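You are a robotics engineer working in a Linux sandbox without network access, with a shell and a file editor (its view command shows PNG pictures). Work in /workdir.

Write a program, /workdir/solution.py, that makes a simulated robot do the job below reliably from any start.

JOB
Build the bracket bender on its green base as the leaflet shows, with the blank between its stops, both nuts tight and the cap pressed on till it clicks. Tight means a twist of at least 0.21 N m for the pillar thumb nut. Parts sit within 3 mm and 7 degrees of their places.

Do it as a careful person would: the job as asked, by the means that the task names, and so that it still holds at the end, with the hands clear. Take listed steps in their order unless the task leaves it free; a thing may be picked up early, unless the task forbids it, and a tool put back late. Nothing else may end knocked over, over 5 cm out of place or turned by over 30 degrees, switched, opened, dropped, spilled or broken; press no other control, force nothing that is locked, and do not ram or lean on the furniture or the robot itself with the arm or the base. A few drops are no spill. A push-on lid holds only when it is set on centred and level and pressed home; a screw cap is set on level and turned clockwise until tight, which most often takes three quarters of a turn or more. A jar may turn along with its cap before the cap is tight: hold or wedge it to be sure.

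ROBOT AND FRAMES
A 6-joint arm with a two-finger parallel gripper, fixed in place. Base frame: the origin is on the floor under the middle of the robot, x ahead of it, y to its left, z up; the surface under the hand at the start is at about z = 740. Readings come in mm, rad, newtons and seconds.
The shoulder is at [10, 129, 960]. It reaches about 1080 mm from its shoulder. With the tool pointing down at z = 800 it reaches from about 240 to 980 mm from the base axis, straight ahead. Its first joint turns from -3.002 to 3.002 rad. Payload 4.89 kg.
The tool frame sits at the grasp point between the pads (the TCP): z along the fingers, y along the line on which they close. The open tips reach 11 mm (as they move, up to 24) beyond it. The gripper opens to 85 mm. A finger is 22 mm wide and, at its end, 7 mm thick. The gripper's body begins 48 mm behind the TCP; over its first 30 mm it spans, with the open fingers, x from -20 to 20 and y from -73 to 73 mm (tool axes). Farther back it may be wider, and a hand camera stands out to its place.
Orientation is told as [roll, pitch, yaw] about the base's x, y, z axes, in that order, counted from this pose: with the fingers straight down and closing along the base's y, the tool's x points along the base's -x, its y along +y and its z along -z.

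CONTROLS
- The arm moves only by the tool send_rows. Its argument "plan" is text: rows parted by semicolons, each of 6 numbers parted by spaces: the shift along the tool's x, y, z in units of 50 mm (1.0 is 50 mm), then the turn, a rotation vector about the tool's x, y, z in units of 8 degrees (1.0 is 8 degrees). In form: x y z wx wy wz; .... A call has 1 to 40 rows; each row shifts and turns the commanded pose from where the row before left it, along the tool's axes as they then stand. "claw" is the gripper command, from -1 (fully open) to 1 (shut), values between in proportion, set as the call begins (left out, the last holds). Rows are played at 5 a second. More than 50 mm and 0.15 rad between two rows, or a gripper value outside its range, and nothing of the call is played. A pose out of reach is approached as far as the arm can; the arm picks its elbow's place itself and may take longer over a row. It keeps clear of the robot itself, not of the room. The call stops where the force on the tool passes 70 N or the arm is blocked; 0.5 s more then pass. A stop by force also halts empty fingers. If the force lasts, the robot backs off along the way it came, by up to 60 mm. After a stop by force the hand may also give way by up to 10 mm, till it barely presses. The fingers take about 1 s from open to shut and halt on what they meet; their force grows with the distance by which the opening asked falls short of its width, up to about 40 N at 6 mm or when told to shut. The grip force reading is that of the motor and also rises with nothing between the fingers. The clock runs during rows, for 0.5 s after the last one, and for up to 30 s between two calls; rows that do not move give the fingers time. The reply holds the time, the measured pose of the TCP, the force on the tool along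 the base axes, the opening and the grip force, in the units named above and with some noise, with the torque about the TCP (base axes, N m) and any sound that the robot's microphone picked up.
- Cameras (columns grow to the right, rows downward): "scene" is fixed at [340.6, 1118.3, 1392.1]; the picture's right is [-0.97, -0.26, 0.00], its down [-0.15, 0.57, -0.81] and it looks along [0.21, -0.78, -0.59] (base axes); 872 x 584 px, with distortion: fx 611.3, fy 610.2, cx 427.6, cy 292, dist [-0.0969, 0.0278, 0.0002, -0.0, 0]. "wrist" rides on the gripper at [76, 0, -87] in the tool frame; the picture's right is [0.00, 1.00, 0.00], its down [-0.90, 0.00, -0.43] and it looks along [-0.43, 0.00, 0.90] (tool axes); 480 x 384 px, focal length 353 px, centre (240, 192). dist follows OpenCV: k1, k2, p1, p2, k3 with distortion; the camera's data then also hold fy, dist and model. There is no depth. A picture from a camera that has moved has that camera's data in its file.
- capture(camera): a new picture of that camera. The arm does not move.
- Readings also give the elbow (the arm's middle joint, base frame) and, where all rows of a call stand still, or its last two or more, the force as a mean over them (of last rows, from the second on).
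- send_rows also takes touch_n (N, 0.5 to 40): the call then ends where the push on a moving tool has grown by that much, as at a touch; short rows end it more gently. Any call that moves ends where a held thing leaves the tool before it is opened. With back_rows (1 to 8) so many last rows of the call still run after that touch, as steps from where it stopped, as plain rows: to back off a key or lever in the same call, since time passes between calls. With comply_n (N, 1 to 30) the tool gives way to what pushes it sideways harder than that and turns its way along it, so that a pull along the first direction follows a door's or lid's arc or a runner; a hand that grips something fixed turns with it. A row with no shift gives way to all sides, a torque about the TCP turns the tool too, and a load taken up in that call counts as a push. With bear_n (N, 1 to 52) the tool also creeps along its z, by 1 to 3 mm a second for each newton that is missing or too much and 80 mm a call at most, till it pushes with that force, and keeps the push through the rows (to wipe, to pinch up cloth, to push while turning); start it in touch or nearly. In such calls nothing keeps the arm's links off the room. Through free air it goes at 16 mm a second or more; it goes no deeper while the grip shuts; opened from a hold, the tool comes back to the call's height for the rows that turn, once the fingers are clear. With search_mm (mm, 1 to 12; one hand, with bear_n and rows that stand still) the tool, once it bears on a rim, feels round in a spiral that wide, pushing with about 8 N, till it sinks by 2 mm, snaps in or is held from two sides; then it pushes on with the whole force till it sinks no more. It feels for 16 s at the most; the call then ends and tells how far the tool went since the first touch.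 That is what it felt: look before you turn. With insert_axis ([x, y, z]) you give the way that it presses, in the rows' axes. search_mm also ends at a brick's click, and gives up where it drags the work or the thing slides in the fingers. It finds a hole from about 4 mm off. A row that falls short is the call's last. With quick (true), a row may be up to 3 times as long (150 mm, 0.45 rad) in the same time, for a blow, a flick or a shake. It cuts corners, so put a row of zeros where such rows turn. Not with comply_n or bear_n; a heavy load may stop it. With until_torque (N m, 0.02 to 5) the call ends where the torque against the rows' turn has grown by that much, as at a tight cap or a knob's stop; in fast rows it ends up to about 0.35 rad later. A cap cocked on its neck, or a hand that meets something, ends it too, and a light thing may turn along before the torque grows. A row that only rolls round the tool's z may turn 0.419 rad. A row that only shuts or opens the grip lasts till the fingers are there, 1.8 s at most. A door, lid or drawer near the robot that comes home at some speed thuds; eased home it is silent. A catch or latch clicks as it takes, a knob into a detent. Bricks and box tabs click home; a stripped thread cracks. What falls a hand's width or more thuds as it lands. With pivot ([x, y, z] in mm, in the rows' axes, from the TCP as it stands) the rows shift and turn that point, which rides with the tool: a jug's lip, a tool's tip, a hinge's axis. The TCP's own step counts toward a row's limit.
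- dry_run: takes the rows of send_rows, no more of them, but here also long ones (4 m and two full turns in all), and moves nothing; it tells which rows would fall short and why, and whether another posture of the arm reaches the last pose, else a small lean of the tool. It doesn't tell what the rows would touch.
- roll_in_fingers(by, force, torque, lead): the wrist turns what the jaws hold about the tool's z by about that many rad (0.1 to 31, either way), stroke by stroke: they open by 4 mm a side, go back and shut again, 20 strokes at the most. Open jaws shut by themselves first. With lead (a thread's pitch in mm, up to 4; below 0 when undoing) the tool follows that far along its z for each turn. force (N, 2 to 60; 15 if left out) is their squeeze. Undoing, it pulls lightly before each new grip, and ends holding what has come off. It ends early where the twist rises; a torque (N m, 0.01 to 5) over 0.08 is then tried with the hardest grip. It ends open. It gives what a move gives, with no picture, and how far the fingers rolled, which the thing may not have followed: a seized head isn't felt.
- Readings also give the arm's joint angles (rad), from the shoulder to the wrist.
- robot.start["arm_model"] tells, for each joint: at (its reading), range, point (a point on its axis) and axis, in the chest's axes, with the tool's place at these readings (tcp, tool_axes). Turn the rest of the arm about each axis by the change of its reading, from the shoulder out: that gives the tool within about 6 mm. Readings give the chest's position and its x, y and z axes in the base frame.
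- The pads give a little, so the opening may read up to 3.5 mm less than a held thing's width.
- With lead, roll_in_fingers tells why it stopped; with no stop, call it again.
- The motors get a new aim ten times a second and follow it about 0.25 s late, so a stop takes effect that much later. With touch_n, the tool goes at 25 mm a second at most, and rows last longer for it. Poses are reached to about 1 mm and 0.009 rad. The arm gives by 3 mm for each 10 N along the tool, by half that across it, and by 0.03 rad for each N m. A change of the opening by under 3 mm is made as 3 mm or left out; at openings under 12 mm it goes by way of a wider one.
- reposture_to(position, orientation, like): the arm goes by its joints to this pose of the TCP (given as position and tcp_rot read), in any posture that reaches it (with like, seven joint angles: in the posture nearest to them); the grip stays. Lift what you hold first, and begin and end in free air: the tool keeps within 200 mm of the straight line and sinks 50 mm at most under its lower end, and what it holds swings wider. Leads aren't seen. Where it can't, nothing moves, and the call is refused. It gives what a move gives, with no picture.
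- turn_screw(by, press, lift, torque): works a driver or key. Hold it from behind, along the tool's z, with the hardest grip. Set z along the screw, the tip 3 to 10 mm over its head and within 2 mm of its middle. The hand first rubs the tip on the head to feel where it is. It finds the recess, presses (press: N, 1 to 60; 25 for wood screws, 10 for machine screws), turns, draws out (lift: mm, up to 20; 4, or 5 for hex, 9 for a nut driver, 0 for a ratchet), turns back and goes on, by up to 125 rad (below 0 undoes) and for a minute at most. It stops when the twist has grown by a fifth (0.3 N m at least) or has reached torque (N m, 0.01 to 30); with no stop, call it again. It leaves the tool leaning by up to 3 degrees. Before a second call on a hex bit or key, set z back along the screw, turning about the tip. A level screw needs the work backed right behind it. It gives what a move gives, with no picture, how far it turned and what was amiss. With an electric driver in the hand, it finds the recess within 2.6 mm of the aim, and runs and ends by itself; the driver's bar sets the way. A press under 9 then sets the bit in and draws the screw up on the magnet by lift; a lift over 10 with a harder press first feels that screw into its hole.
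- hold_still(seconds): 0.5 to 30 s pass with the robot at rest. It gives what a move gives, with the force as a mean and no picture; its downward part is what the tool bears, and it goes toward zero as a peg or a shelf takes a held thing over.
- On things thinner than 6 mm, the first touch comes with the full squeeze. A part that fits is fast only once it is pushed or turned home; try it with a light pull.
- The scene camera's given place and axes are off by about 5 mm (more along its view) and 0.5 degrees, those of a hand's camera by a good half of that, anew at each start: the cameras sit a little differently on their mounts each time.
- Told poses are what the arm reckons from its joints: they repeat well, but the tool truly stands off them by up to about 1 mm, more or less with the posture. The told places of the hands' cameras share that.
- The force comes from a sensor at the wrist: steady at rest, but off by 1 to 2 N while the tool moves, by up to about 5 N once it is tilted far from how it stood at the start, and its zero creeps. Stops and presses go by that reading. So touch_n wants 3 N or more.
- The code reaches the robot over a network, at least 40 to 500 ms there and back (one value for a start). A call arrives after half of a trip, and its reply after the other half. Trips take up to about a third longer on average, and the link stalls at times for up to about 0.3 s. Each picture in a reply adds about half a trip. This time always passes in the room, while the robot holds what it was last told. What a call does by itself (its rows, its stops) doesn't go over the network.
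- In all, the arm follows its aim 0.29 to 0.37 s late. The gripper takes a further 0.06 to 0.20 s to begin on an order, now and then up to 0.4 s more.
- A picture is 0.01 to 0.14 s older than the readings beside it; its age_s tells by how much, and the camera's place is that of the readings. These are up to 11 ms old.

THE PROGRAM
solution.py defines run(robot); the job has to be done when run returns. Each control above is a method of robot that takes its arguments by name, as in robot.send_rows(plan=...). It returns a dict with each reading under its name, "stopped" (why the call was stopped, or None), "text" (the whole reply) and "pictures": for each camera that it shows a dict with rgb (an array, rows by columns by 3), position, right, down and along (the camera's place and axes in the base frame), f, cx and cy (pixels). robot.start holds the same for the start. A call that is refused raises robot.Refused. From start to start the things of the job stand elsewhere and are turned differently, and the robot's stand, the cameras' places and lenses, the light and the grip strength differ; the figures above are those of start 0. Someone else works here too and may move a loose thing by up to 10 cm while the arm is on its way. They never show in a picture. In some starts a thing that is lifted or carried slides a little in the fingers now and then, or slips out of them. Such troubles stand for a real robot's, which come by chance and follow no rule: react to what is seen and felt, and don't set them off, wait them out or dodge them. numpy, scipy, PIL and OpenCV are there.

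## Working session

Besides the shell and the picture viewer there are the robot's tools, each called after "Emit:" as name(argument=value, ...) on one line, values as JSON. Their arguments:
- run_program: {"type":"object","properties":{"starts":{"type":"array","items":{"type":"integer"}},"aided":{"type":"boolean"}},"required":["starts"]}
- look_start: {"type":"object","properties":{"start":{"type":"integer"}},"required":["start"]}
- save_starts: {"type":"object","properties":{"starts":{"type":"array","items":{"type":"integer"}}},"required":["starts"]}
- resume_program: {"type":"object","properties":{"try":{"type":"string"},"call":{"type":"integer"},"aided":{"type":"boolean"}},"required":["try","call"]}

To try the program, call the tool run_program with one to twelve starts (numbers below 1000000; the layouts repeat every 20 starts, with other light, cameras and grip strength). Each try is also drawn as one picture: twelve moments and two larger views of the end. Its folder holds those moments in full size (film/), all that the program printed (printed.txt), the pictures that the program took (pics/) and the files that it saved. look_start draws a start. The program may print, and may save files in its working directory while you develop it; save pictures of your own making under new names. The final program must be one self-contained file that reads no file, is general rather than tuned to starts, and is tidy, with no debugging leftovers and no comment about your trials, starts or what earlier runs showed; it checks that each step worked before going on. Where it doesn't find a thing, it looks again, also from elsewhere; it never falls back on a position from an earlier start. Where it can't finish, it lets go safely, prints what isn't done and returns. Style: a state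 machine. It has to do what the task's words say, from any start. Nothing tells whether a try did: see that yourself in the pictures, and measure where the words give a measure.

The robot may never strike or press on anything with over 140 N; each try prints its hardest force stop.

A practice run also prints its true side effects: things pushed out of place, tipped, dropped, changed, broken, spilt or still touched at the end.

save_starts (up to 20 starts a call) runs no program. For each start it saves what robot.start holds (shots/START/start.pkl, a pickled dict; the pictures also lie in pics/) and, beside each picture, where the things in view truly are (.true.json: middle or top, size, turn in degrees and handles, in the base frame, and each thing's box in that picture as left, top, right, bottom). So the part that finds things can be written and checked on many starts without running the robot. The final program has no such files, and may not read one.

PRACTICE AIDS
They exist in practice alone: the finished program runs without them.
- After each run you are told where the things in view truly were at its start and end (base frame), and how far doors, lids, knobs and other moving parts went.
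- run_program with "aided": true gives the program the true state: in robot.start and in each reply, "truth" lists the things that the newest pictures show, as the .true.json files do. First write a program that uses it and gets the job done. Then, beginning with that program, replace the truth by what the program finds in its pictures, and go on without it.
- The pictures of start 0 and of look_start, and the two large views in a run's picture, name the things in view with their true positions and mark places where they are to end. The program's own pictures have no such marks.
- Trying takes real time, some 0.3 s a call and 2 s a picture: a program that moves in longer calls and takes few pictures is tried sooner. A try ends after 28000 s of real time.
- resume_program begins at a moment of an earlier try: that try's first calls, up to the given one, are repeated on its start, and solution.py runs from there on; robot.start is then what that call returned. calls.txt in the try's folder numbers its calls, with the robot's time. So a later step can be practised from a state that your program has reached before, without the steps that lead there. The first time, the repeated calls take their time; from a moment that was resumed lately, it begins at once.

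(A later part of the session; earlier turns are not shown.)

Emit:
run_program(starts=[22,23,25,28,20,26])

```text
start 22: the program crashed; ended at 208 s after 100 calls; force stops 0; side effects: none; picture: runs/013_start22/film.png
truly, at the start (base frame, mm): bender base middle [609.0, 368.0, 794.0], turned -175.0 degrees; channel die middle [663.0, 557.0, 761.0], turned -84.0 degrees; scribed bracket blank middle [595.0, 550.0, 762.0], turned -84.0 degrees; punch plate middle [672.0, 50.0, 763.0], turned -90.0 degrees; forming punch middle [631.0, 209.0, 767.0], turned -172.0 degrees; steel dowel middle [648.0, 653.0, 764.0], turned -156.0 degrees; blank stop middle [525.0, 515.0, 763.0], turned -84.0 degrees; spring seat middle [520.0, 689.0, 759.0], turned -84.0 degrees; urethane spring middle [591.0, 684.0, 771.0], turned -84.0 degrees; guide bush middle [525.0, 110.0, 759.0], turned -67.0 degrees; pillar washer middle [526.0, 8.0, 759.0], turned -90.0 degrees; steel dowel middle [520.0, 602.0, 764.0], turned -44.0 degrees; blank stop middle [528.0, 485.0, 763.0], turned -84.0 degrees; spring seat middle [526.0, 637.0, 759.0], turned -84.0 degrees; urethane spring middle [651.0, 710.0, 771.0], turned 81.0 degrees; guide bush middle [598.0, 64.0, 759.0], turned -90.0 degrees
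truly, at the end (base frame, mm): bender base middle [609.0, 368.0, 794.0], turned -175.0 degrees; channel die middle [663.0, 557.0, 761.0], turned -84.0 degrees; scribed bracket blank middle [595.0, 550.0, 762.0], turned -84.0 degrees; punch plate middle [672.0, 50.0, 763.0], turned -90.0 degrees; forming punch middle [631.0, 209.0, 767.0], turned -172.0 degrees; steel dowel middle [649.0, 372.0, 761.0], turned -162.0 degrees; blank stop middle [525.0, 515.0, 763.0], turned -84.0 degrees; spring seat middle [520.0, 689.0, 759.0], turned -84.0 degrees; urethane spring middle [591.0, 684.0, 771.0], turned -84.0 degrees; steel dowel middle [569.0, 365.0, 761.0], turned -72.0 degrees; blank stop middle [528.0, 485.0, 763.0], turned -84.0 degrees; spring seat middle [526.0, 637.0, 759.0], turned -84.0 degrees; urethane spring middle [651.0, 710.0, 771.0], turned 81.0 degrees; striking cap middle [519.0, 185.0, 756.0], turned 19.0 degrees; pillar thumb nut middle [598.0, -48.0, 757.0], turned -90.0 degrees; die parts board middle [592.0, 598.0, 752.0], turned -84.0 degrees
release: the arm did not arrive (out of reach)
Traceback (most recent call last):
  File "solution.py", line 1557, in run
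    builder.run(builder.find_base)
    ~~~~~~~~~~~^^^^^^^^^^^^^^^^^^^
  File "solution.py", line 1260, in run
    state = state()
  File "solution.py", line 1346, in hunt
    bench.scan(places[number], [step.kind for step in self.todo], twist=0.8 * rounds)
    ~~~~~~~~~~^^^^^^^^^^^^^^^^^^^^^^^^^^^^^^^^^^^^^^^^^^^^^^^^^^^^^^^^^^^^^^^^^^^^^^^
  File "solution.py", line 1083, in scan
    for part in self.search(missing, expected, views, frame[:3, 3], 240, 0.56):
                ~~~~~~~~~~~^^^^^^^^^^^^^^^^^^^^^^^^^^^^^^^^^^^^^^^^^^^^^^^^^^^
  File "solution.py", line 1051, in search
    floors = [0, BOARD_TOP] + [-BASE.shape.low[2]] * (len(self.loose) + len(self.built) > 16 and self.base.near(centre, 100))
                              ~~~~~~~~~~~~~~~~~~~~~^~~~~~~~~~~~~~~~~~~~~~~~~~~~~~~~~~~~~~~~~~~~~~~~~~~~~~~~~~~~~~~~~~~~~~~~~~
TypeError: can't multiply sequence by non-int of type 'numpy.bool'

start 23: the program crashed; ended at 116 s after 55 calls; force stops 0; side effects: none; picture: runs/013_start23/film.png
truly, at the start (base frame, mm): bender base middle [646.0, 38.0, 794.0], turned 6.0 degrees; channel die middle [716.0, 246.0, 761.0], turned -95.0 degrees; scribed bracket blank middle [648.0, 252.0, 762.0], turned -95.0 degrees; punch plate middle [718.0, -246.0, 763.0], turned -91.0 degrees; forming punch middle [626.0, -124.0, 776.0], turned 2.0 degrees; steel dowel middle [566.0, 419.0, 764.0], turned 109.0 degrees; blank stop middle [572.0, 231.0, 763.0], turned -95.0 degrees; spring seat middle [601.0, 403.0, 759.0], turned -95.0 degrees; urethane spring middle [674.0, 421.0, 771.0], turned 146.0 degrees; guide bush middle [573.0, -229.0, 759.0], turned -91.0 degrees; pillar washer middle [571.0, -285.0, 759.0], turned -91.0 degrees; steel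 dowel middle [683.0, 344.0, 764.0], turned 9.0 degrees; blank stop middle [569.0, 201.0, 763.0], turned -95.0 degrees; spring seat middle [597.0, 351.0, 759.0], turned -95.0 degrees; urethane spring middle [730.0, 378.0, 771.0], turned -95.0 degrees; guide bush middle [644.0, -231.0, 759.0], turned -91.0 degrees
truly, at the end (base frame, mm): bender base middle [646.0, 38.0, 794.0], turned 6.0 degrees; channel die middle [716.0, 246.0, 761.0], turned -95.0 degrees; scribed bracket blank middle [648.0, 252.0, 762.0], turned -95.0 degrees; punch plate middle [718.0, -246.0, 763.0], turned -91.0 degrees; forming punch middle [626.0, -124.0, 776.0], turned 2.0 degrees; steel dowel middle [566.0, 419.0, 764.0], turned 109.0 degrees; blank stop middle [572.0, 231.0, 763.0], turned -95.0 degrees; spring seat middle [601.0, 403.0, 759.0], turned -95.0 degrees; urethane spring middle [674.0, 421.0, 771.0], turned 146.0 degrees; guide bush middle [573.0, -229.0, 759.0], turned -91.0 degrees; pillar washer middle [571.0, -285.0, 759.0], turned -91.0 degrees; steel dowel middle [683.0, 344.0, 764.0], turned 9.0 degrees; blank stop middle [569.0, 201.0, 763.0], turned -95.0 degrees; spring seat middle [597.0, 351.0, 759.0], turned -95.0 degrees; urethane spring middle [730.0, 378.0, 771.0], turned -95.0 degrees; guide bush middle [644.0, -231.0, 759.0], turned -91.0 degrees
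Traceback (most recent call last):
  File "solution.py", line 1557, in run
    builder.run(builder.find_base)
    ~~~~~~~~~~~^^^^^^^^^^^^^^^^^^^
  File "solution.py", line 1260, in run
    state = state()
  File "solution.py", line 1331, in find_parts
    self.bench.scan(board.middle, [home[0] for home in HOMES[board.kind]])
    ~~~~~~~~~~~~~~~^^^^^^^^^^^^^^^^^^^^^^^^^^^^^^^^^^^^^^^^^^^^^^^^^^^^^^^
  File "solution.py", line 1090, in scan
    self.search(missing, [part], close, part.middle, 60, 0.5)
    ~~~~~~~~~~~^^^^^^^^^^^^^^^^^^^^^^^^^^^^^^^^^^^^^^^^^^^^^^
  File "solution.py", line 1051, in search
    floors = [0, BOARD_TOP] + [-BASE.shape.low[2]] * (len(self.loose) + len(self.built) > 16 and self.base.near(centre, 100))
                              ~~~~~~~~~~~~~~~~~~~~~^~~~~~~~~~~~~~~~~~~~~~~~~~~~~~~~~~~~~~~~~~~~~~~~~~~~~~~~~~~~~~~~~~~~~~~~~~
TypeError: can't multiply sequence by non-int of type 'numpy.bool'

start 25: the program crashed; ended at 490 s after 223 calls; force stops 0; side effects: none; picture: runs/013_start25/film.png
truly, at the start (base frame, mm): bender base middle [708.0, 99.0, 794.0], turned 13.0 degrees; channel die middle [766.0, 302.0, 761.0], turned -90.0 degrees; scribed bracket blank middle [698.0, 302.0, 762.0], turned -90.0 degrees; punch plate middle [782.0, -199.0, 763.0], turned -95.0 degrees; forming punch middle [715.0, -109.0, 776.0], turned -95.0 degrees; steel dowel middle [596.0, 482.0, 755.0], turned -48.0 degrees; spring seat middle [638.0, 448.0, 759.0], turned -90.0 degrees; urethane spring middle [725.0, 405.0, 771.0], turned -2.0 degrees; guide bush middle [629.0, -120.0, 759.0], turned -33.0 degrees; pillar washer middle [633.0, -230.0, 759.0], turned -95.0 degrees; steel dowel middle [825.0, 372.0, 755.0],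 turned 120.0 degrees; spring seat middle [638.0, 396.0, 759.0], turned -90.0 degrees; urethane spring middle [768.0, 435.0, 771.0], turned -90.0 degrees; guide bush middle [692.0, -173.0, 759.0], turned 142.0 degrees; pillar washer middle [705.0, -235.0, 759.0], turned -95.0 degrees; striking cap middle [644.0, -65.0, 760.0], turned -154.0 degrees
truly, at the end (base frame, mm): bender base middle [708.0, 99.0, 794.0], turned 13.0 degrees; channel die middle [707.0, 99.0, 770.0], turned -167.0 degrees; scribed bracket blank middle [707.0, 99.0, 783.0], turned -167.0 degrees; punch plate middle [782.0, -199.0, 763.0], turned -95.0 degrees; forming punch middle [715.0, -109.0, 776.0], turned -95.0 degrees; spring seat middle [796.0, 119.0, 761.0], turned -111.0 degrees; urethane spring middle [620.0, 79.0, 786.0], turned -32.0 degrees; guide bush middle [629.0, -120.0, 759.0], turned -33.0 degrees; pillar washer middle [633.0, -230.0, 759.0], turned -95.0 degrees; blank stop middle [767.0, 113.0, 784.0], turned -102.0 degrees; spring seat middle [620.0, 79.0, 761.0], turned -111.0 degrees; urethane spring middle [771.0, 371.0, 771.0], turned -61.0 degrees; guide bush middle [692.0, -173.0, 759.0], turned 142.0 degrees; pillar washer middle [705.0, -235.0, 759.0], turned -95.0 degrees; striking cap middle [644.0, -65.0, 760.0], turned -154.0 degrees; pillar thumb nut middle [629.0, -285.0, 757.0], turned -95.0 degrees
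bring: the arm did not arrive (stopped in row 7: the held thing left the tool; the commanded pose is now the m
Traceback (most recent call last):
  File "solution.py", line 1557, in run
    builder.run(builder.find_base)
    ~~~~~~~~~~~^^^^^^^^^^^^^^^^^^^
  File "solution.py", line 1260, in run
    state = state()
  File "solution.py", line 1346, in hunt
    bench.scan(places[number], [step.kind for step in self.todo], twist=0.8 * rounds)
    ~~~~~~~~~~^^^^^^^^^^^^^^^^^^^^^^^^^^^^^^^^^^^^^^^^^^^^^^^^^^^^^^^^^^^^^^^^^^^^^^^
  File "solution.py", line 1083, in scan
    for part in self.search(missing, expected, views, frame[:3, 3], 240, 0.56):
                ~~~~~~~~~~~^^^^^^^^^^^^^^^^^^^^^^^^^^^^^^^^^^^^^^^^^^^^^^^^^^^
  File "solution.py", line 1051, in search
    floors = [0, BOARD_TOP] + [-BASE.shape.low[2]] * (len(self.loose) + len(self.built) > 16 and self.base.near(centre, 100))
                              ~~~~~~~~~~~~~~~~~~~~~^~~~~~~~~~~~~~~~~~~~~~~~~~~~~~~~~~~~~~~~~~~~~~~~~~~~~~~~~~~~~~~~~~~~~~~~~~
TypeError: can't multiply sequence by non-int of type 'numpy.bool'

start 28: the program crashed; ended at 161 s after 73 calls; force stops 0; side effects: none; picture: runs/013_start28/film.png
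truly, at the start (base frame, mm): bender base middle [585.0, 294.0, 794.0], turned -173.0 degrees; channel die middle [666.0, 552.0, 761.0], turned -90.0 degrees; scribed bracket blank middle [598.0, 552.0, 762.0], turned -90.0 degrees; punch plate middle [678.0, 58.0, 763.0], turned -91.0 degrees; forming punch middle [592.0, 168.0, 776.0], turned -6.0 degrees; steel dowel middle [645.0, 717.0, 764.0], turned 173.0 degrees; blank stop middle [524.0, 524.0, 763.0], turned -90.0 degrees; spring seat middle [538.0, 698.0, 759.0], turned -90.0 degrees; urethane spring middle [587.0, 658.0, 771.0], turned -66.0 degrees; guide bush middle [519.0, 89.0, 759.0], turned -108.0 degrees; pillar washer middle [531.0, 17.0, 759.0], turned -91.0 degrees; steel dowel middle [576.0, 731.0, 755.0], turned 31.0 degrees; blank stop middle [524.0, 494.0, 763.0], turned -90.0 degrees; spring seat middle [538.0, 646.0, 759.0], turned -90.0 degrees; urethane spring middle [681.0, 712.0, 771.0], turned 99.0 degrees; guide bush middle [604.0, 72.0, 759.0], turned -91.0 degrees
truly, at the end (base frame, mm): bender base middle [585.0, 294.0, 794.0], turned -173.0 degrees; channel die middle [666.0, 552.0, 761.0], turned -90.0 degrees; scribed bracket blank middle [598.0, 552.0, 762.0], turned -90.0 degrees; punch plate middle [678.0, 58.0, 763.0], turned -91.0 degrees; forming punch middle [592.0, 168.0, 776.0], turned -6.0 degrees; steel dowel middle [645.0, 717.0, 764.0], turned 173.0 degrees; blank stop middle [524.0, 524.0, 763.0], turned -90.0 degrees; spring seat middle [538.0, 698.0, 759.0], turned -90.0 degrees; urethane spring middle [587.0, 658.0, 771.0], turned -66.0 degrees; steel dowel middle [576.0, 731.0, 755.0], turned 31.0 degrees; blank stop middle [524.0, 494.0, 763.0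], turned -90.0 degrees; spring seat middle [538.0, 646.0, 759.0], turned -90.0 degrees; urethane spring middle [681.0, 712.0, 771.0], turned 99.0 degrees; striking cap middle [525.0, 166.0, 760.0], turned 16.0 degrees; pillar thumb nut middle [603.0, -40.0, 757.0], turned -91.0 degrees; die parts board middle [600.0, 600.0, 752.0], turned -90.0 degrees
Traceback (most recent call last):
  File "solution.py", line 1557, in run
    builder.run(builder.find_base)
    ~~~~~~~~~~~^^^^^^^^^^^^^^^^^^^
  File "solution.py", line 1260, in run
    state = state()
  File "solution.py", line 1331, in find_parts
    self.bench.scan(board.middle, [home[0] for home in HOMES[board.kind]])
    ~~~~~~~~~~~~~~~^^^^^^^^^^^^^^^^^^^^^^^^^^^^^^^^^^^^^^^^^^^^^^^^^^^^^^^
  File "solution.py", line 1090, in scan
    self.search(missing, [part], close, part.middle, 60, 0.5)
    ~~~~~~~~~~~^^^^^^^^^^^^^^^^^^^^^^^^^^^^^^^^^^^^^^^^^^^^^^
  File "solution.py", line 1051, in search
    floors = [0, BOARD_TOP] + [-BASE.shape.low[2]] * (len(self.loose) + len(self.built) > 16 and self.base.near(centre, 100))
                              ~~~~~~~~~~~~~~~~~~~~~^~~~~~~~~~~~~~~~~~~~~~~~~~~~~~~~~~~~~~~~~~~~~~~~~~~~~~~~~~~~~~~~~~~~~~~~~~
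TypeError: can't multiply sequence by non-int of type 'numpy.bool'

start 20: the program crashed; ended at 204 s after 101 calls; force stops 0; side effects: none; picture: runs/013_start20/film.png
truly, at the start (base frame, mm): bender base middle [600.0, 325.0, 794.0], turned -90.0 degrees; channel die middle [677.0, 559.0, 761.0], turned -85.0 degrees; scribed bracket blank middle [609.0, 554.0, 762.0], turned -85.0 degrees; punch plate middle [672.0, 50.0, 763.0], turned -90.0 degrees; forming punch middle [586.0, 173.0, 776.0], turned 83.0 degrees; steel dowel middle [552.0, 552.0, 764.0], turned -123.0 degrees; blank stop middle [537.0, 520.0, 763.0], turned -85.0 degrees; spring seat middle [537.0, 694.0, 759.0], turned -85.0 degrees; urethane spring middle [615.0, 721.0, 771.0], turned 69.0 degrees; guide bush middle [541.0, 88.0, 759.0], turned -72.0 degrees; pillar washer middle [526.0, 8.0, 759.0], turned -90.0 degrees; steel dowel middle [595.0, 460.0, 744.0], turned 173.0 degrees; blank stop middle [536.0, 450.0, 744.0], turned 93.0 degrees; spring seat middle [541.0, 642.0, 759.0], turned -85.0 degrees; urethane spring middle [688.0, 689.0, 771.0], turned 42.0 degrees; guide bush middle [598.0, 64.0, 759.0], turned -90.0 degrees
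truly, at the end (base frame, mm): bender base middle [600.0, 325.0, 794.0], turned -90.0 degrees; channel die middle [677.0, 559.0, 761.0], turned -85.0 degrees; scribed bracket blank middle [609.0, 554.0, 762.0], turned -85.0 degrees; punch plate middle [672.0, 50.0, 763.0], turned -90.0 degrees; forming punch middle [586.0, 173.0, 776.0], turned 83.0 degrees; steel dowel middle [600.0, 285.0, 761.0], turned -111.0 degrees; blank stop middle [537.0, 520.0, 763.0], turned -85.0 degrees; spring seat middle [537.0, 694.0, 759.0], turned -85.0 degrees; urethane spring middle [615.0, 721.0, 771.0], turned 69.0 degrees; guide bush middle [541.0, 88.0, 759.0], turned -72.0 degrees; pillar washer middle [526.0, 8.0, 759.0], turned -90.0 degrees; steel dowel middle [595.0, 460.0, 744.0], turned 173.0 degrees; spring seat middle [541.0, 642.0, 759.0], turned -85.0 degrees; urethane spring middle [688.0, 689.0, 771.0], turned 42.0 degrees; guide bush middle [598.0, 64.0, 759.0], turned -90.0 degrees; pillar washer middle [598.0, 8.0, 759.0], turned -90.0 degrees
Traceback (most recent call last):
  File "solution.py", line 1557, in run
    builder.run(builder.find_base)
    ~~~~~~~~~~~^^^^^^^^^^^^^^^^^^^
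  File "solution.py", line 1260, in run
    state = state()
  File "solution.py", line 1346, in hunt
    bench.scan(places[number], [step.kind for step in self.todo], twist=0.8 * rounds)
    ~~~~~~~~~~^^^^^^^^^^^^^^^^^^^^^^^^^^^^^^^^^^^^^^^^^^^^^^^^^^^^^^^^^^^^^^^^^^^^^^^
  File "solution.py", line 1083, in scan
    for part in self.search(missing, expected, views, frame[:3, 3], 240, 0.56):
                ~~~~~~~~~~~^^^^^^^^^^^^^^^^^^^^^^^^^^^^^^^^^^^^^^^^^^^^^^^^^^^
  File "solution.py", line 1051, in search
    floors = [0, BOARD_TOP] + [-BASE.shape.low[2]] * (len(self.loose) + len(self.built) > 16 and self.base.near(centre, 100))
                              ~~~~~~~~~~~~~~~~~~~~~^~~~~~~~~~~~~~~~~~~~~~~~~~~~~~~~~~~~~~~~~~~~~~~~~~~~~~~~~~~~~~~~~~~~~~~~~~
TypeError: can't multiply sequence by non-int of type 'numpy.bool'

start 26: the program crashed; ended at 195 s after 85 calls; force stops 0; side effects: none; picture: runs/013_start26/film.png
truly, at the start (base frame, mm): bender base middle [595.0, 241.0, 794.0], turned 48.0 degrees; channel die middle [674.0, 452.0, 761.0], turned -93.0 degrees; scribed bracket blank middle [606.0, 455.0, 762.0], turned -93.0 degrees; punch plate middle [672.0, -50.0, 763.0], turned -90.0 degrees; forming punch middle [585.0, 122.0, 765.0], turned -179.0 degrees; steel dowel middle [584.0, 572.0, 764.0], turned 19.0 degrees; blank stop middle [530.0, 431.0, 763.0], turned -93.0 degrees; spring seat middle [553.0, 604.0, 759.0], turned -93.0 degrees; urethane spring middle [686.0, 657.0, 755.0], turned -8.0 degrees; guide bush middle [526.0, -36.0, 759.0], turned -90.0 degrees; pillar washer middle [526.0, -92.0, 759.0], turned -90.0 degrees; steel dowel middle [500.0, 601.0, 764.0], turned 144.0 degrees; blank stop middle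 [529.0, 401.0, 763.0], turned -93.0 degrees; spring seat middle [550.0, 552.0, 759.0], turned -93.0 degrees; urethane spring middle [682.0, 585.0, 771.0], turned -93.0 degrees; guide bush middle [598.0, -36.0, 759.0], turned -90.0 degrees
truly, at the end (base frame, mm): bender base middle [595.0, 241.0, 794.0], turned 48.0 degrees; channel die middle [674.0, 452.0, 761.0], turned -93.0 degrees; scribed bracket blank middle [606.0, 455.0, 762.0], turned -93.0 degrees; punch plate middle [672.0, -50.0, 763.0], turned -90.0 degrees; forming punch middle [585.0, 122.0, 765.0], turned -179.0 degrees; steel dowel middle [584.0, 572.0, 764.0], turned 19.0 degrees; blank stop middle [530.0, 431.0, 763.0], turned -93.0 degrees; spring seat middle [553.0, 604.0, 759.0], turned -93.0 degrees; urethane spring middle [686.0, 657.0, 755.0], turned -8.0 degrees; guide bush middle [526.0, -36.0, 759.0], turned -90.0 degrees; pillar washer middle [526.0, -92.0, 759.0], turned -90.0 degrees; steel dowel middle [500.0, 601.0, 764.0], turned 144.0 degrees; spring seat middle [550.0, 552.0, 759.0], turned -93.0 degrees; urethane spring middle [682.0, 585.0, 771.0], turned -93.0 degrees; guide bush middle [598.0, -36.0, 759.0], turned -90.0 degrees; pillar washer middle [598.0, -92.0, 759.0], turned -90.0 degrees
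Traceback (most recent call last):
  File "solution.py", line 1557, in run
    builder.run(builder.find_base)
    ~~~~~~~~~~~^^^^^^^^^^^^^^^^^^^
  File "solution.py", line 1260, in run
    state = state()
  File "solution.py", line 1331, in find_parts
    self.bench.scan(board.middle, [home[0] for home in HOMES[board.kind]])
    ~~~~~~~~~~~~~~~^^^^^^^^^^^^^^^^^^^^^^^^^^^^^^^^^^^^^^^^^^^^^^^^^^^^^^^
  File "solution.py", line 1090, in scan
    self.search(missing, [part], close, part.middle, 60, 0.5)
    ~~~~~~~~~~~^^^^^^^^^^^^^^^^^^^^^^^^^^^^^^^^^^^^^^^^^^^^^^
  File "solution.py", line 1051, in search
    floors = [0, BOARD_TOP] + [-BASE.shape.low[2]] * (len(self.loose) + len(self.built) > 16 and self.base.near(centre, 100))
                              ~~~~~~~~~~~~~~~~~~~~~^~~~~~~~~~~~~~~~~~~~~~~~~~~~~~~~~~~~~~~~~~~~~~~~~~~~~~~~~~~~~~~~~~~~~~~~~~
TypeError: can't multiply sequence by non-int of type 'numpy.bool'
```

```bash
cd /workdir; f() { grep -v '\[v0' runs/013_start$1/log.txt | cut -c1-${3:-200} | grep -E "$2"; }; echo 22; f 22 . | tail -14; sed -n '/^8[2-5] /,+1p' runs/013_start22/replies.txt | cut -c1-130; for s in 23 28 26 20; do echo == $s; f $s 'board|doubt|close|TROUBLE|HUNT|found (dowel|stop|cap|punch)|leaflet|cal' 260; done
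```

```text
22
  shut 8.00 29.00 [1.1, -0.1, 0.6]
  lifted 8.00 [0.0, -0.2, 0.2] [0.05, -0.01, -0.03]
BRING t=168 cpu=17 call=78 dowel 40.00
  load 0.45 [-0.08 -0.04 -0.09] [0.06 0.   0.  ] 8.00
  load 0.50 [ 5.72  0.21 -6.61] [ 0.03  0.42 -0.  ] 8.00
  base 0.22 (-0.01 0.26 -0.01 | -0.0 0.0 0.2)
INSERT t=173 cpu=17 call=80 dowel 40.00
  start (0.39 0.78 -0.22 | 0.0 0.2 0.1)
  entry False [-0.43  0.5  12.02] [-1.2, -1.3, 11.2]
  bottom False [ 1.77 -0.2  -5.58] 0.00 [2.5, -1.5, 4.6]
RELEASE t=179 cpu=17 call=83 dowel 40.00
TROUBLE the arm did not arrive (out of reach)
RECOVER t=182 cpu=17 call=85 dowel 40.00
HUNT t=185 cpu=17 call=87 dowel 40.00
82 send_rows {'plan': 5, 'touch_n': 14}
   time_s: 177.5 | position: [648.8, 373.2, 799.8] | tcp_rot: [0.002, 0.005, 0.346] | ft_force: [-1.2, -1.3, 11.2] | ft_torque: [0
83 send_rows {'plan': 4, 'touch_n': 12}
   time_s: 179.3 | position: [651.0, 372.5, 782.2] | tcp_rot: [-0.004, -0.007, 0.344] | ft_force: [2.5, -1.5, 4.6] | ft_torque: [0
84 send_rows {'plan': 1, 'claw': 0.6470588235294117}
   time_s: 181.2 | position: [651.0, 372.4, 782.3] | tcp_rot: [-0.004, -0.007, 0.344] | ft_force: [-0.3, -0.5, 0.3] | mean force: 
85 send_rows {'plan': 2}
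   time_s: 182.5 | position: [649.0, 372.4, 825.1] | tcp_rot: [0.0, 0.0, 0.344] | ft_force: [0.0, 0.0, -0.3] | ft_torque: [-0.01, 
== 23
FIND_BASE t=0 cpu=0 call=0 dowel -40.00
FIND_BOARDS t=4 cpu=1 call=4 dowel -40.00
  board punch board (651.9 -240.8 752.2) L0.1 Y-91.2 0.81
  board die board (653.1 304.9 752.2) L0.4 Y-94.2 0.54
FIND_LEAFLET t=12 cpu=1 call=8 dowel -40.00
  leaflet leaflet (882.6 -22.3 874.1) L61.8 Y178.0 0.60 64.91
ADJUST_CAMERA t=17 cpu=1 call=10 dowel -40.00
cal rms 0.52 [-1.63 -1.37  2.06] [ 0.08 -0.1  -0.28] 7
FIND_PARTS t=49 cpu=2 call=26 dowel -40.00
  board punch board (647.8 -243.2 751.9) L0.3 Y-91.1 0.38
  found cap (570.2 -143.2 760.9) L0.0 Y0.2 0.67
  found punch (626.5 -123.3 776.3) L0.0 Y2.7 0.62
  board die board (655.3 300.1 751.7) L0.3 Y-95.0 0.44
  found dowel (683.6 344.5 764.5) L0.0 Y-0.1 0.68
  found dowel (566.7 418.8 764.3) L0.0 Y-0.1 0.66
  doubtful [(0.59, 'die (716.8 246.2 761.1) L0.0 Y85.2'), (0.59, 'die (716.8 246.2 761.1) L0.0 Y85.2'), (0.59, 'die (716.8 246.2 761.1) L0.0 Y85.2'), (0.58, 'die (716.7 246.2 761.2) L0.0 Y-94.9')]
 close look at die (716.8 246.2 761.1) L0.0 Y85.2
== 28
FIND_BASE t=0 cpu=0 call=0 dowel -40.00
FIND_BOARDS t=4 cpu=1 call=4 dowel -40.00
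  board punch board (603.7 63.9 752.0) L0.3 Y-90.6 0.88
  board die board (595.8 602.1 752.3) L0.2 Y-89.9 0.83
FIND_LEAFLET t=13 cpu=1 call=8 dowel -40.00
  leaflet leaflet (821.3 328.1 873.1) L62.1 Y-178.9 0.52 33.89
ADJUST_CAMERA t=17 cpu=1 call=10 dowel -40.00
cal rms 0.46 [-0.52 -0.78  1.75] [-0.33 -0.41  0.29] 7
FIND_PARTS t=49 cpu=2 call=26 dowel -40.00
  board punch board (606.0 59.5 750.9) L0.4 Y-90.6 0.37
  found cap (525.2 167.8 758.7) L0.0 Y0.1 0.63
  doubtful [(0.54, 'punch (592.6 169.3 774.0) L0.0 Y175.1'), (0.54, 'punch (592.6 169.3 774.1) L0.0 Y175.1'), (0.52, 'punch (592.0 169.2 774.3) L0.0 Y175.0'), (0.49, 'punch (592.6 169.4 774.4) L0.0 Y175.7')]
 close look at punch (592.6 169.3 774.0) L0.0 Y175.1
  found punch (591.7 169.3 774.1) L0.0 Y174.6 0.55
  board die board (600.3 601.7 750.7) L0.3 Y-90.1 0.41
  found dowel (645.1 718.0 763.6) L0.0 Y0.2 0.57
  doubtful [(0.57, 'dowel (645.1 718.0 763.6) L0.0 Y0.2'), (0.54, 'stop (523.6 525.2 762.0) L0.0 Y-0.0'), (0.51, 'die (666.0 553.0 760.0) L0.0 Y90.0'), (0.5, 'die (666.0 553.0 760.0) L0.0 Y89.9')]
 close look at dowel (645.1 718.0 763.6) L0.0 Y0.2
  doubtful [(0.25, 'dowel (670.0 705.9 752.0) L90.0 Y-53.8'), (0.23, 'dowel (684.7 700.4 751.6) L90.0 Y-174.3'), (0.22, 'dowel (666.4 697.4 762.9) L0.0 Y-0.0'), (0.21, 'dowel (661.0 707.4 754.1) L0.0 Y-0.0')]
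 close look at stop (523.6 525.2 762.0) L0.0 Y-0.0
  found stop (523.6 525.5 762.2) L0.0 Y-0.1 0.55
  found stop (523.7 495.6 761.8) L0.0 Y0.0 0.54
  doubtful [(0.28, 'dowel (526.5 549.4 752.0) L90.0 Y-163.8'), (0.23, 'dowel (555.3 555.2 752.1) L90.0 Y173.1'), (0.19, 'dowel (579.5 502.1 762.7) L0.0 Y-0.0'), (0.19, 'dowel (532.7 478.5 754.1) L0.0 Y0.0')]
 close look at die (666.0 553.0 760.0) L0.0 Y90.0
== 26
FIND_BASE t=0 cpu=0 call=0 dowel -40.00
FIND_BOARDS t=4 cpu=1 call=4 dowel -40.00
  board punch board (602.0 -47.7 752.8) L0.6 Y-90.2 0.85
  board die board (608.5 506.1 754.3) L0.1 Y-92.2 0.74
FIND_LEAFLET t=13 cpu=1 call=8 dowel -40.00
  leaflet leaflet (834.6 230.0 874.9) L61.8 Y179.5 0.53 22.40
ADJUST_CAMERA t=17 cpu=1 call=10 dowel -40.00
cal rms 0.25 [-1.11 -4.02  2.59] [-0.21 -0.12  0.44] 7
FIND_PARTS t=48 cpu=2 call=26 dowel -40.00
  board punch board (599.4 -50.6 752.1) L0.3 Y-90.2 0.37
  found cap (538.5 18.7 760.1) L0.0 Y0.0 0.59
  doubtful [(0.6, 'bush (525.1 -36.3 758.2) L0.0 Y-91.8'), (0.56, 'bush (597.2 -36.4 758.4) L0.0 Y-91.9'), (0.55, 'bush (597.3 -36.5 758.5) L0.0 Y-0.0'), (0.55, 'bush (597.2 -36.4 758.4) L0.0 Y-0.1')]
 close look at bush (525.1 -36.3 758.2) L0.0 Y-91.8
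  doubtful [(0.25, 'bush (523.9 -39.2 758.6) L0.0 Y0.0'), (0.23, 'bush (526.2 -43.2 762.0) L66.0 Y119.3'), (0.22, 'bush (524.9 -47.0 761.7) L66.0 Y102.7'), (0.22, 'bush (523.8 -38.3 758.8) L180.0 Y179.9')]
 close look at bush (597.2 -36.4 758.4) L0.0 Y-91.9
  doubtful []
 close look at punch (584.7 121.7 765.0) L81.9 Y87.2
  doubtful [(0.46, 'punch (584.5 121.5 764.7) L81.9 Y87.6'), (0.44, 'punch (584.3 121.6 765.2) L82.0 Y88.8'), (0.27, 'punch (574.6 120.7 761.0) L82.0 Y100.1'), (0.26, 'punch (582.6 108.7 761.2) L82.0 Y-180.0')]
 close look at punch (579.9 110.2 761.3) L82.0 Y8.1
  doubtful [(0.43, 'punch (584.5 121.0 765.6) L82.0 Y88.2'), (0.3, 'punch (574.9 119.2 761.2) L82.1 Y94.8'), (0.27, 'punch (574.3 119.8 761.0) L82.1 Y101.8'), (0.27, 'punch (574.9 117.8 769.6) L81.9 Y119.2')]
  board die board (609.6 502.7 751.6) L0.3 Y-93.0 0.42
  found dowel (583.6 571.9 763.9) L0.0 Y0.7 0.60
  found dowel (499.5 600.9 763.8) L0.0 Y-0.3 0.59
  doubtful [(0.54, 'stop (528.9 430.0 762.9) L0.0 Y-8.6'), (0.52, 'die (672.8 451.0 761.1) L0.0 Y87.3'), (0.52, 'die (672.8 451.0 761.1) L0.0 Y87.3'), (0.51, 'stop (529.0 430.1 763.7) L0.0 Y-89.4')]
 close look at stop (528.9 430.0 762.9) L0.0 Y-8.6
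  found stop (528.8 430.1 763.1) L0.0 Y-8.5 0.59
  found stop (527.4 400.3 762.5) L0.0 Y-0.0 0.53
  doubtful [(0.21, 'die (555.5 405.2 760.0) L0.0 Y176.4'), (0.2, 'die (550.1 405.2 761.0) L0.0 Y176.6'), (0.17, 'die (565.9 403.9 761.0) L0.0 Y177.8'), (0.17, 'die (552.4 404.0 752.3) L0.0 Y177.9')]
 close look at die (672.8 451.0 761.1) L0.0 Y87.3
== 20
FIND_BASE t=0 cpu=0 call=0 dowel -40.00
FIND_BOARDS t=4 cpu=1 call=4 dowel -40.00
  board die board (606.6 598.3 753.6) L0.3 Y-85.4 1.02
  board punch board (598.2 44.9 752.8) L0.2 Y-89.7 0.80
FIND_LEAFLET t=12 cpu=1 call=8 dowel -40.00
  leaflet leaflet (824.1 311.5 873.8) L62.0 Y177.6 0.56 9.43
ADJUST_CAMERA t=17 cpu=1 call=10 dowel -40.00
cal rms 0.21 [-1.85  0.43  2.8 ] [-0.14  0.33  0.  ] 7
FIND_PARTS t=49 cpu=2 call=25 dowel -40.00
  board die board (607.1 601.0 752.0) L0.4 Y-85.4 0.49
  found dowel (551.4 550.8 764.3) L0.0 Y0.2 0.68
  found stop (537.8 518.4 763.3) L0.0 Y-0.0 0.58
  doubtful [(0.68, 'dowel (551.4 550.8 764.3) L0.0 Y0.2'), (0.58, 'stop (537.8 518.4 763.3) L0.0 Y-0.0'), (0.56, 'dowel (534.7 451.6 747.5) L81.4 Y95.9'), (0.55, 'stop (536.0 439.2 745.1) L90.0 Y94.3')]
 close look at dowel (551.4 550.8 764.3) L0.0 Y0.2
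  doubtful [(0.31, 'dowel (537.7 524.1 753.2) L90.0 Y174.1'), (0.29, 'dowel (544.4 532.9 755.3) L0.0 Y-0.0'), (0.28, 'dowel (568.1 526.7 753.3) L90.0 Y-173.3'), (0.28, 'dowel (537.5 524.7 753.1) L90.0 Y-8.0')]
 close look at stop (537.8 518.4 763.3) L0.0 Y-0.0
  doubtful [(0.5, 'stop (532.8 458.9 753.7) L180.0 Y174.3'), (0.46, 'stop (534.3 458.8 754.4) L0.0 Y-8.8'), (0.39, 'dowel (584.6 460.6 755.9) L4.9 Y-0.1'), (0.36, 'dowel (531.1 472.8 755.4) L0.0 Y-8.5')]
 close look at dowel (534.7 451.6 747.5) L81.4 Y95.9
  found stop (535.5 449.5 744.1) L90.0 Y-85.0 0.68
  doubtful [(0.49, 'dowel (534.8 451.0 744.1) L90.0 Y-82.3'), (0.43, 'dowel (587.3 458.5 743.6) L90.0 Y82.6'), (0.38, 'dowel (584.2 455.1 753.1) L90.0 Y-100.9'), (0.35, 'dowel (587.7 461.4 753.2) L90.0 Y90.7')]
 close look at dowel (534.7 451.6 747.5) L98.6 Y-84.1
  doubtful [(0.36, 'dowel (587.7 456.6 744.6) L90.0 Y89.5'), (0.34, 'dowel (576.2 464.3 744.0) L90.0 Y-14.7'), (0.34, 'dowel (587.6 461.5 753.4) L90.0 Y91.7'), (0.33, 'dowel (529.6 456.9 764.3) L0.0 Y-0.2')]
  board punch board (600.3 48.9 752.2) L0.3 Y-89.9 0.44
  found cap (512.9 160.2 759.8) L0.0 Y-8.7 0.71
  found punch (585.6 172.7 775.8) L0.0 Y83.1 0.66
CHOOSE t=147 cpu=23 call=73 dowel -40.00
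AIM t=147 cpu=23 call=73 dowel -40.00
TAKE t=162 cpu=23 call=75 dowel -40.00
BRING t=170 cpu=23 call=79 dowel -40.00
INSERT t=174 cpu=23 call=81 dowel -40.00
RELEASE t=180 cpu=23 call=84 dowel -40.00
CHECK t=182 cpu=23 call=86 dowel -40.00
CHOOSE t=184 cpu=23 call=88 dowel 40.00
HUNT t=184 cpu=23 call=88 dowel 40.00
  board die board (607.3 601.1 752.1) L0.3 Y-85.4 0.65
```

```bash
cd /workdir; grep -v '\[v0' runs/013_start25/log.txt | cut -c1-120 | grep -E 'CHOOSE|load|entry|bottom|check|SLID|SEARCH|TROUBLE|aim' | sed 's/  */ /g' | tail -64
```

```text
 load 0.66 [-6.5 0.05 8.79] [ 0.02 7.52 -0. ] 7.90
 entry False [-0.07 -0. 7.26] [-0.7, -0.1, 0.4]
 bottom False [-0.07 -0. -0.34] 0.00 [-2.4, -1.1, 5.6]
 check 0.67 (0.01 0.00 0.44 | -0.0 -0.0 0.0) [0.01 0.01 0.44]
CHOOSE t=198 cpu=14 call=88 die 0
 plan die (764.5 302.6 759.9) L0.0 Y-90.0 tilt 0.00 slant None open 65 room 8.60 lean 0.00 short 0.00 load [28. 0. 
 aim die (764.8 302.3 759.9) L0.0 Y-89.8 0.51 (0.27 0.27 -0.01 | -0.0 -0.0 0.1)
 load 0.29 [ 0.26 0.14 -0.04] [ 0.02 -0.13 -0.26] 55.90
 load 0.42 [1.31 0.17 1.88] [ 0.09 -3.15 -0.19] 55.90
 entry False [ 0.37 -0. 12.94] [-0.3, 0.0, -3.8]
 bottom False [ 0.47 -0.3 0.64] 0.00 [0.6, 0.8, 2.4]
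 check 0.50 (0.32 0.06 -0.11 | 0.1 0.1 -0.1) [-0.32 -0.11 -0.11]
CHOOSE t=235 cpu=14 call=104 stop -61.40
 plan stop (622.7 244.2 761.0) L0.0 Y0.0 tilt 0.00 slant None open 21.80 room 7.28 lean 0.00 short 0.00 load [ 0. -0.
 aim stop (623.2 244.4 761.0) L0.0 Y0.0 0.63 (0.49 0.17 -0.00 | -0.0 0.0 0.0)
 load 0.69 [-0.01 0.01 -0.04] [0.01 0.05 0. ] 7.90
 load 0.72 [-4.47 -0.04 6.4 ] [-0.01 7.16 0. ] 7.90
 entry False [ 0.29 -0.16 6.9 ] [1.7, 0.5, 0.6]
 bottom False [ 0.49 0.14 -2.3 ] 0.00 [0.5, -0.1, 0.2]
 check 0.53 (-0.06 0.25 -1.65 | -0.0 -0.0 -0.0) [-0.06 0.25 -1.65]
CHOOSE t=270 cpu=15 call=122 stop 61.40
 plan stop (622.6 274.5 761.8) L0.0 Y0.1 tilt 0.00 slant None open 21.80 room 11.58 lean 0.00 short 0.00 load [ 0. 0
 aim stop (622.5 274.4 761.8) L0.0 Y0.1 0.64 (-0.17 -0.13 -0.00 | -0.0 -0.0 0.0)
 load 0.66 [-0.07 0.17 -0.04] [-0.06 0. 0. ] 7.90
 load 0.68 [-6.12 0. 8.18] [-0.06 5.29 0.01] 7.90
 entry False [-0.16 -0.45 6.68] [-1.1, -0.4, 0.3]
 bottom False [-0.46 -0.55 -0.62] 0.00 [0.8, 0.2, 2.4]
 check 0.52 (-0.04 -0.20 -1.04 | 0.1 -0.0 0.0) [-0.05 -0.22 -1.04]
CHOOSE t=301 cpu=15 call=138 blank 0
 plan blank (696.2 302.6 761.1) L0.0 Y-90.0 tilt 0.00 slant None open 68 room 12.00 lean 0.00 short 0.00 load [ 0. 0
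 aim blank (696.4 302.1 761.1) L0.0 Y-89.9 0.90 (0.48 0.19 0.00 | -0.0 0.0 0.1)
 load 0.56 [ 0.83 0.24 -0.05] [-0.03 0.05 -0.31] 54.00
 load 0.63 [ 1.4 0.23 -0.11] [-0.03 0.05 -0.32] 54.00
 entry False [-0.02 0. 9.35] [-0.1, -0.5, 0.4]
 bottom False [ 0.18 0.2 -0.05] 0.00 [-0.6, 0.2, 3.7]
 check 0.70 (0.91 -0.30 0.10 | 0.0 -0.1 0.4) [-0.95 0.1 0.1 ]
CHOOSE t=336 cpu=16 call=154 spring seat -90.00
 plan spring seat (636.2 396.6 758.0) L0.0 Y-93.9 tilt 0.00 slant None open 46 room 9.47 lean 0.00 short 23.77 load [ 0
 aim spring seat (636.1 396.2 758.0) L0.0 Y-93.9 0.77 (0.37 -0.04 0.00 | 0.0 0.0 -0.0)
 load 0.71 [ 0.06 -0.05 0.18] [ 0.01 -0.03 -0. ] 31.70
 load 0.77 [-2.04 -0.09 2.77] [-0. -5.11 0. ] 31.70
 entry False [ 0.36 -0.57 84.37] [0.1, 0.2, 0.4]
 bottom False [ 0.36 -0.37 23.27] 23.77 [-0.1, 0.6, -0.2]
 check 0.54 (0.03 -0.12 -0.99 | -0.0 0.0 0.0) [ 0.02 -0.12 -0.99]
CHOOSE t=372 cpu=17 call=170 spring seat 90.00
 plan spring seat (636.2 448.8 757.7) L0.0 Y-94.2 tilt 0.00 slant None open 46 room 12.00 lean 0.00 short 23.77 load [ 
 aim spring seat (636.4 448.5 757.7) L0.0 Y-94.2 0.75 (0.33 0.18 0.00 | 0.0 -0.0 -0.0)
 load 0.69 [-0.1 0.03 -0.05] [-0. -0.1 0. ] 31.70
 load 0.71 [-2.36 -0.01 3.11] [-0. -4.85 0. ] 31.70
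 entry False [-0.06 -0.55 84.58] [-0.2, 0.1, 0.5]
 bottom False [ 0.34 -0.45 23.18] 23.77 [0.6, 0.6, 0.1]
 check 0.68 (0.05 -0.01 -0.16 | -0.0 0.0 0.0) [ 0.05 -0.01 -0.16]
CHOOSE t=409 cpu=19 call=186 spring -90.00
 plan spring (723.0 405.7 770.7) L0.0 Y1.2 tilt 0.00 slant None open 42.80 room 12.00 lean 0.00 short 0.00 load [ 0. 
 aim spring (722.9 405.5 770.7) L0.0 Y1.2 0.82 (-0.08 -0.20 0.00 | 0.0 -0.0 0.0)
 load 0.33 [0.19 0.01 0.17] [-0.02 -0.07 -0. ] 25.90
 load 0.47 [-2.07 0.06 4.96] [0. 1. 0.] 25.90
 entry False [-0.17 -0.42 80.12] [-0.2, -0.5, 0.5]
 bottom False [ 0.13 -0.22 1.22] 0.00 [-2.7, 0.0, 11.1]
 check 0.77 (-0.52 -0.33 0.34 | -0.0 0.1 -0.0) [-0.48 -0.3 0.34]
CHOOSE t=446 cpu=20 call=202 spring 90.00
 plan spring (765.6 435.7 769.6) L0.0 Y-79.2 tilt 0.00 slant None open 42.80 room 12.00 lean 0.00 short 0.00 load [ 0. 
 aim spring (766.6 435.6 769.6) L0.0 Y-79.2 0.82 (0.22 0.94 0.00 | -0.0 0.0 -0.0)
TROUBLE the arm did not arrive (stopped in row 7: the held thing left the tool; the commanded pose is now the measured o
```

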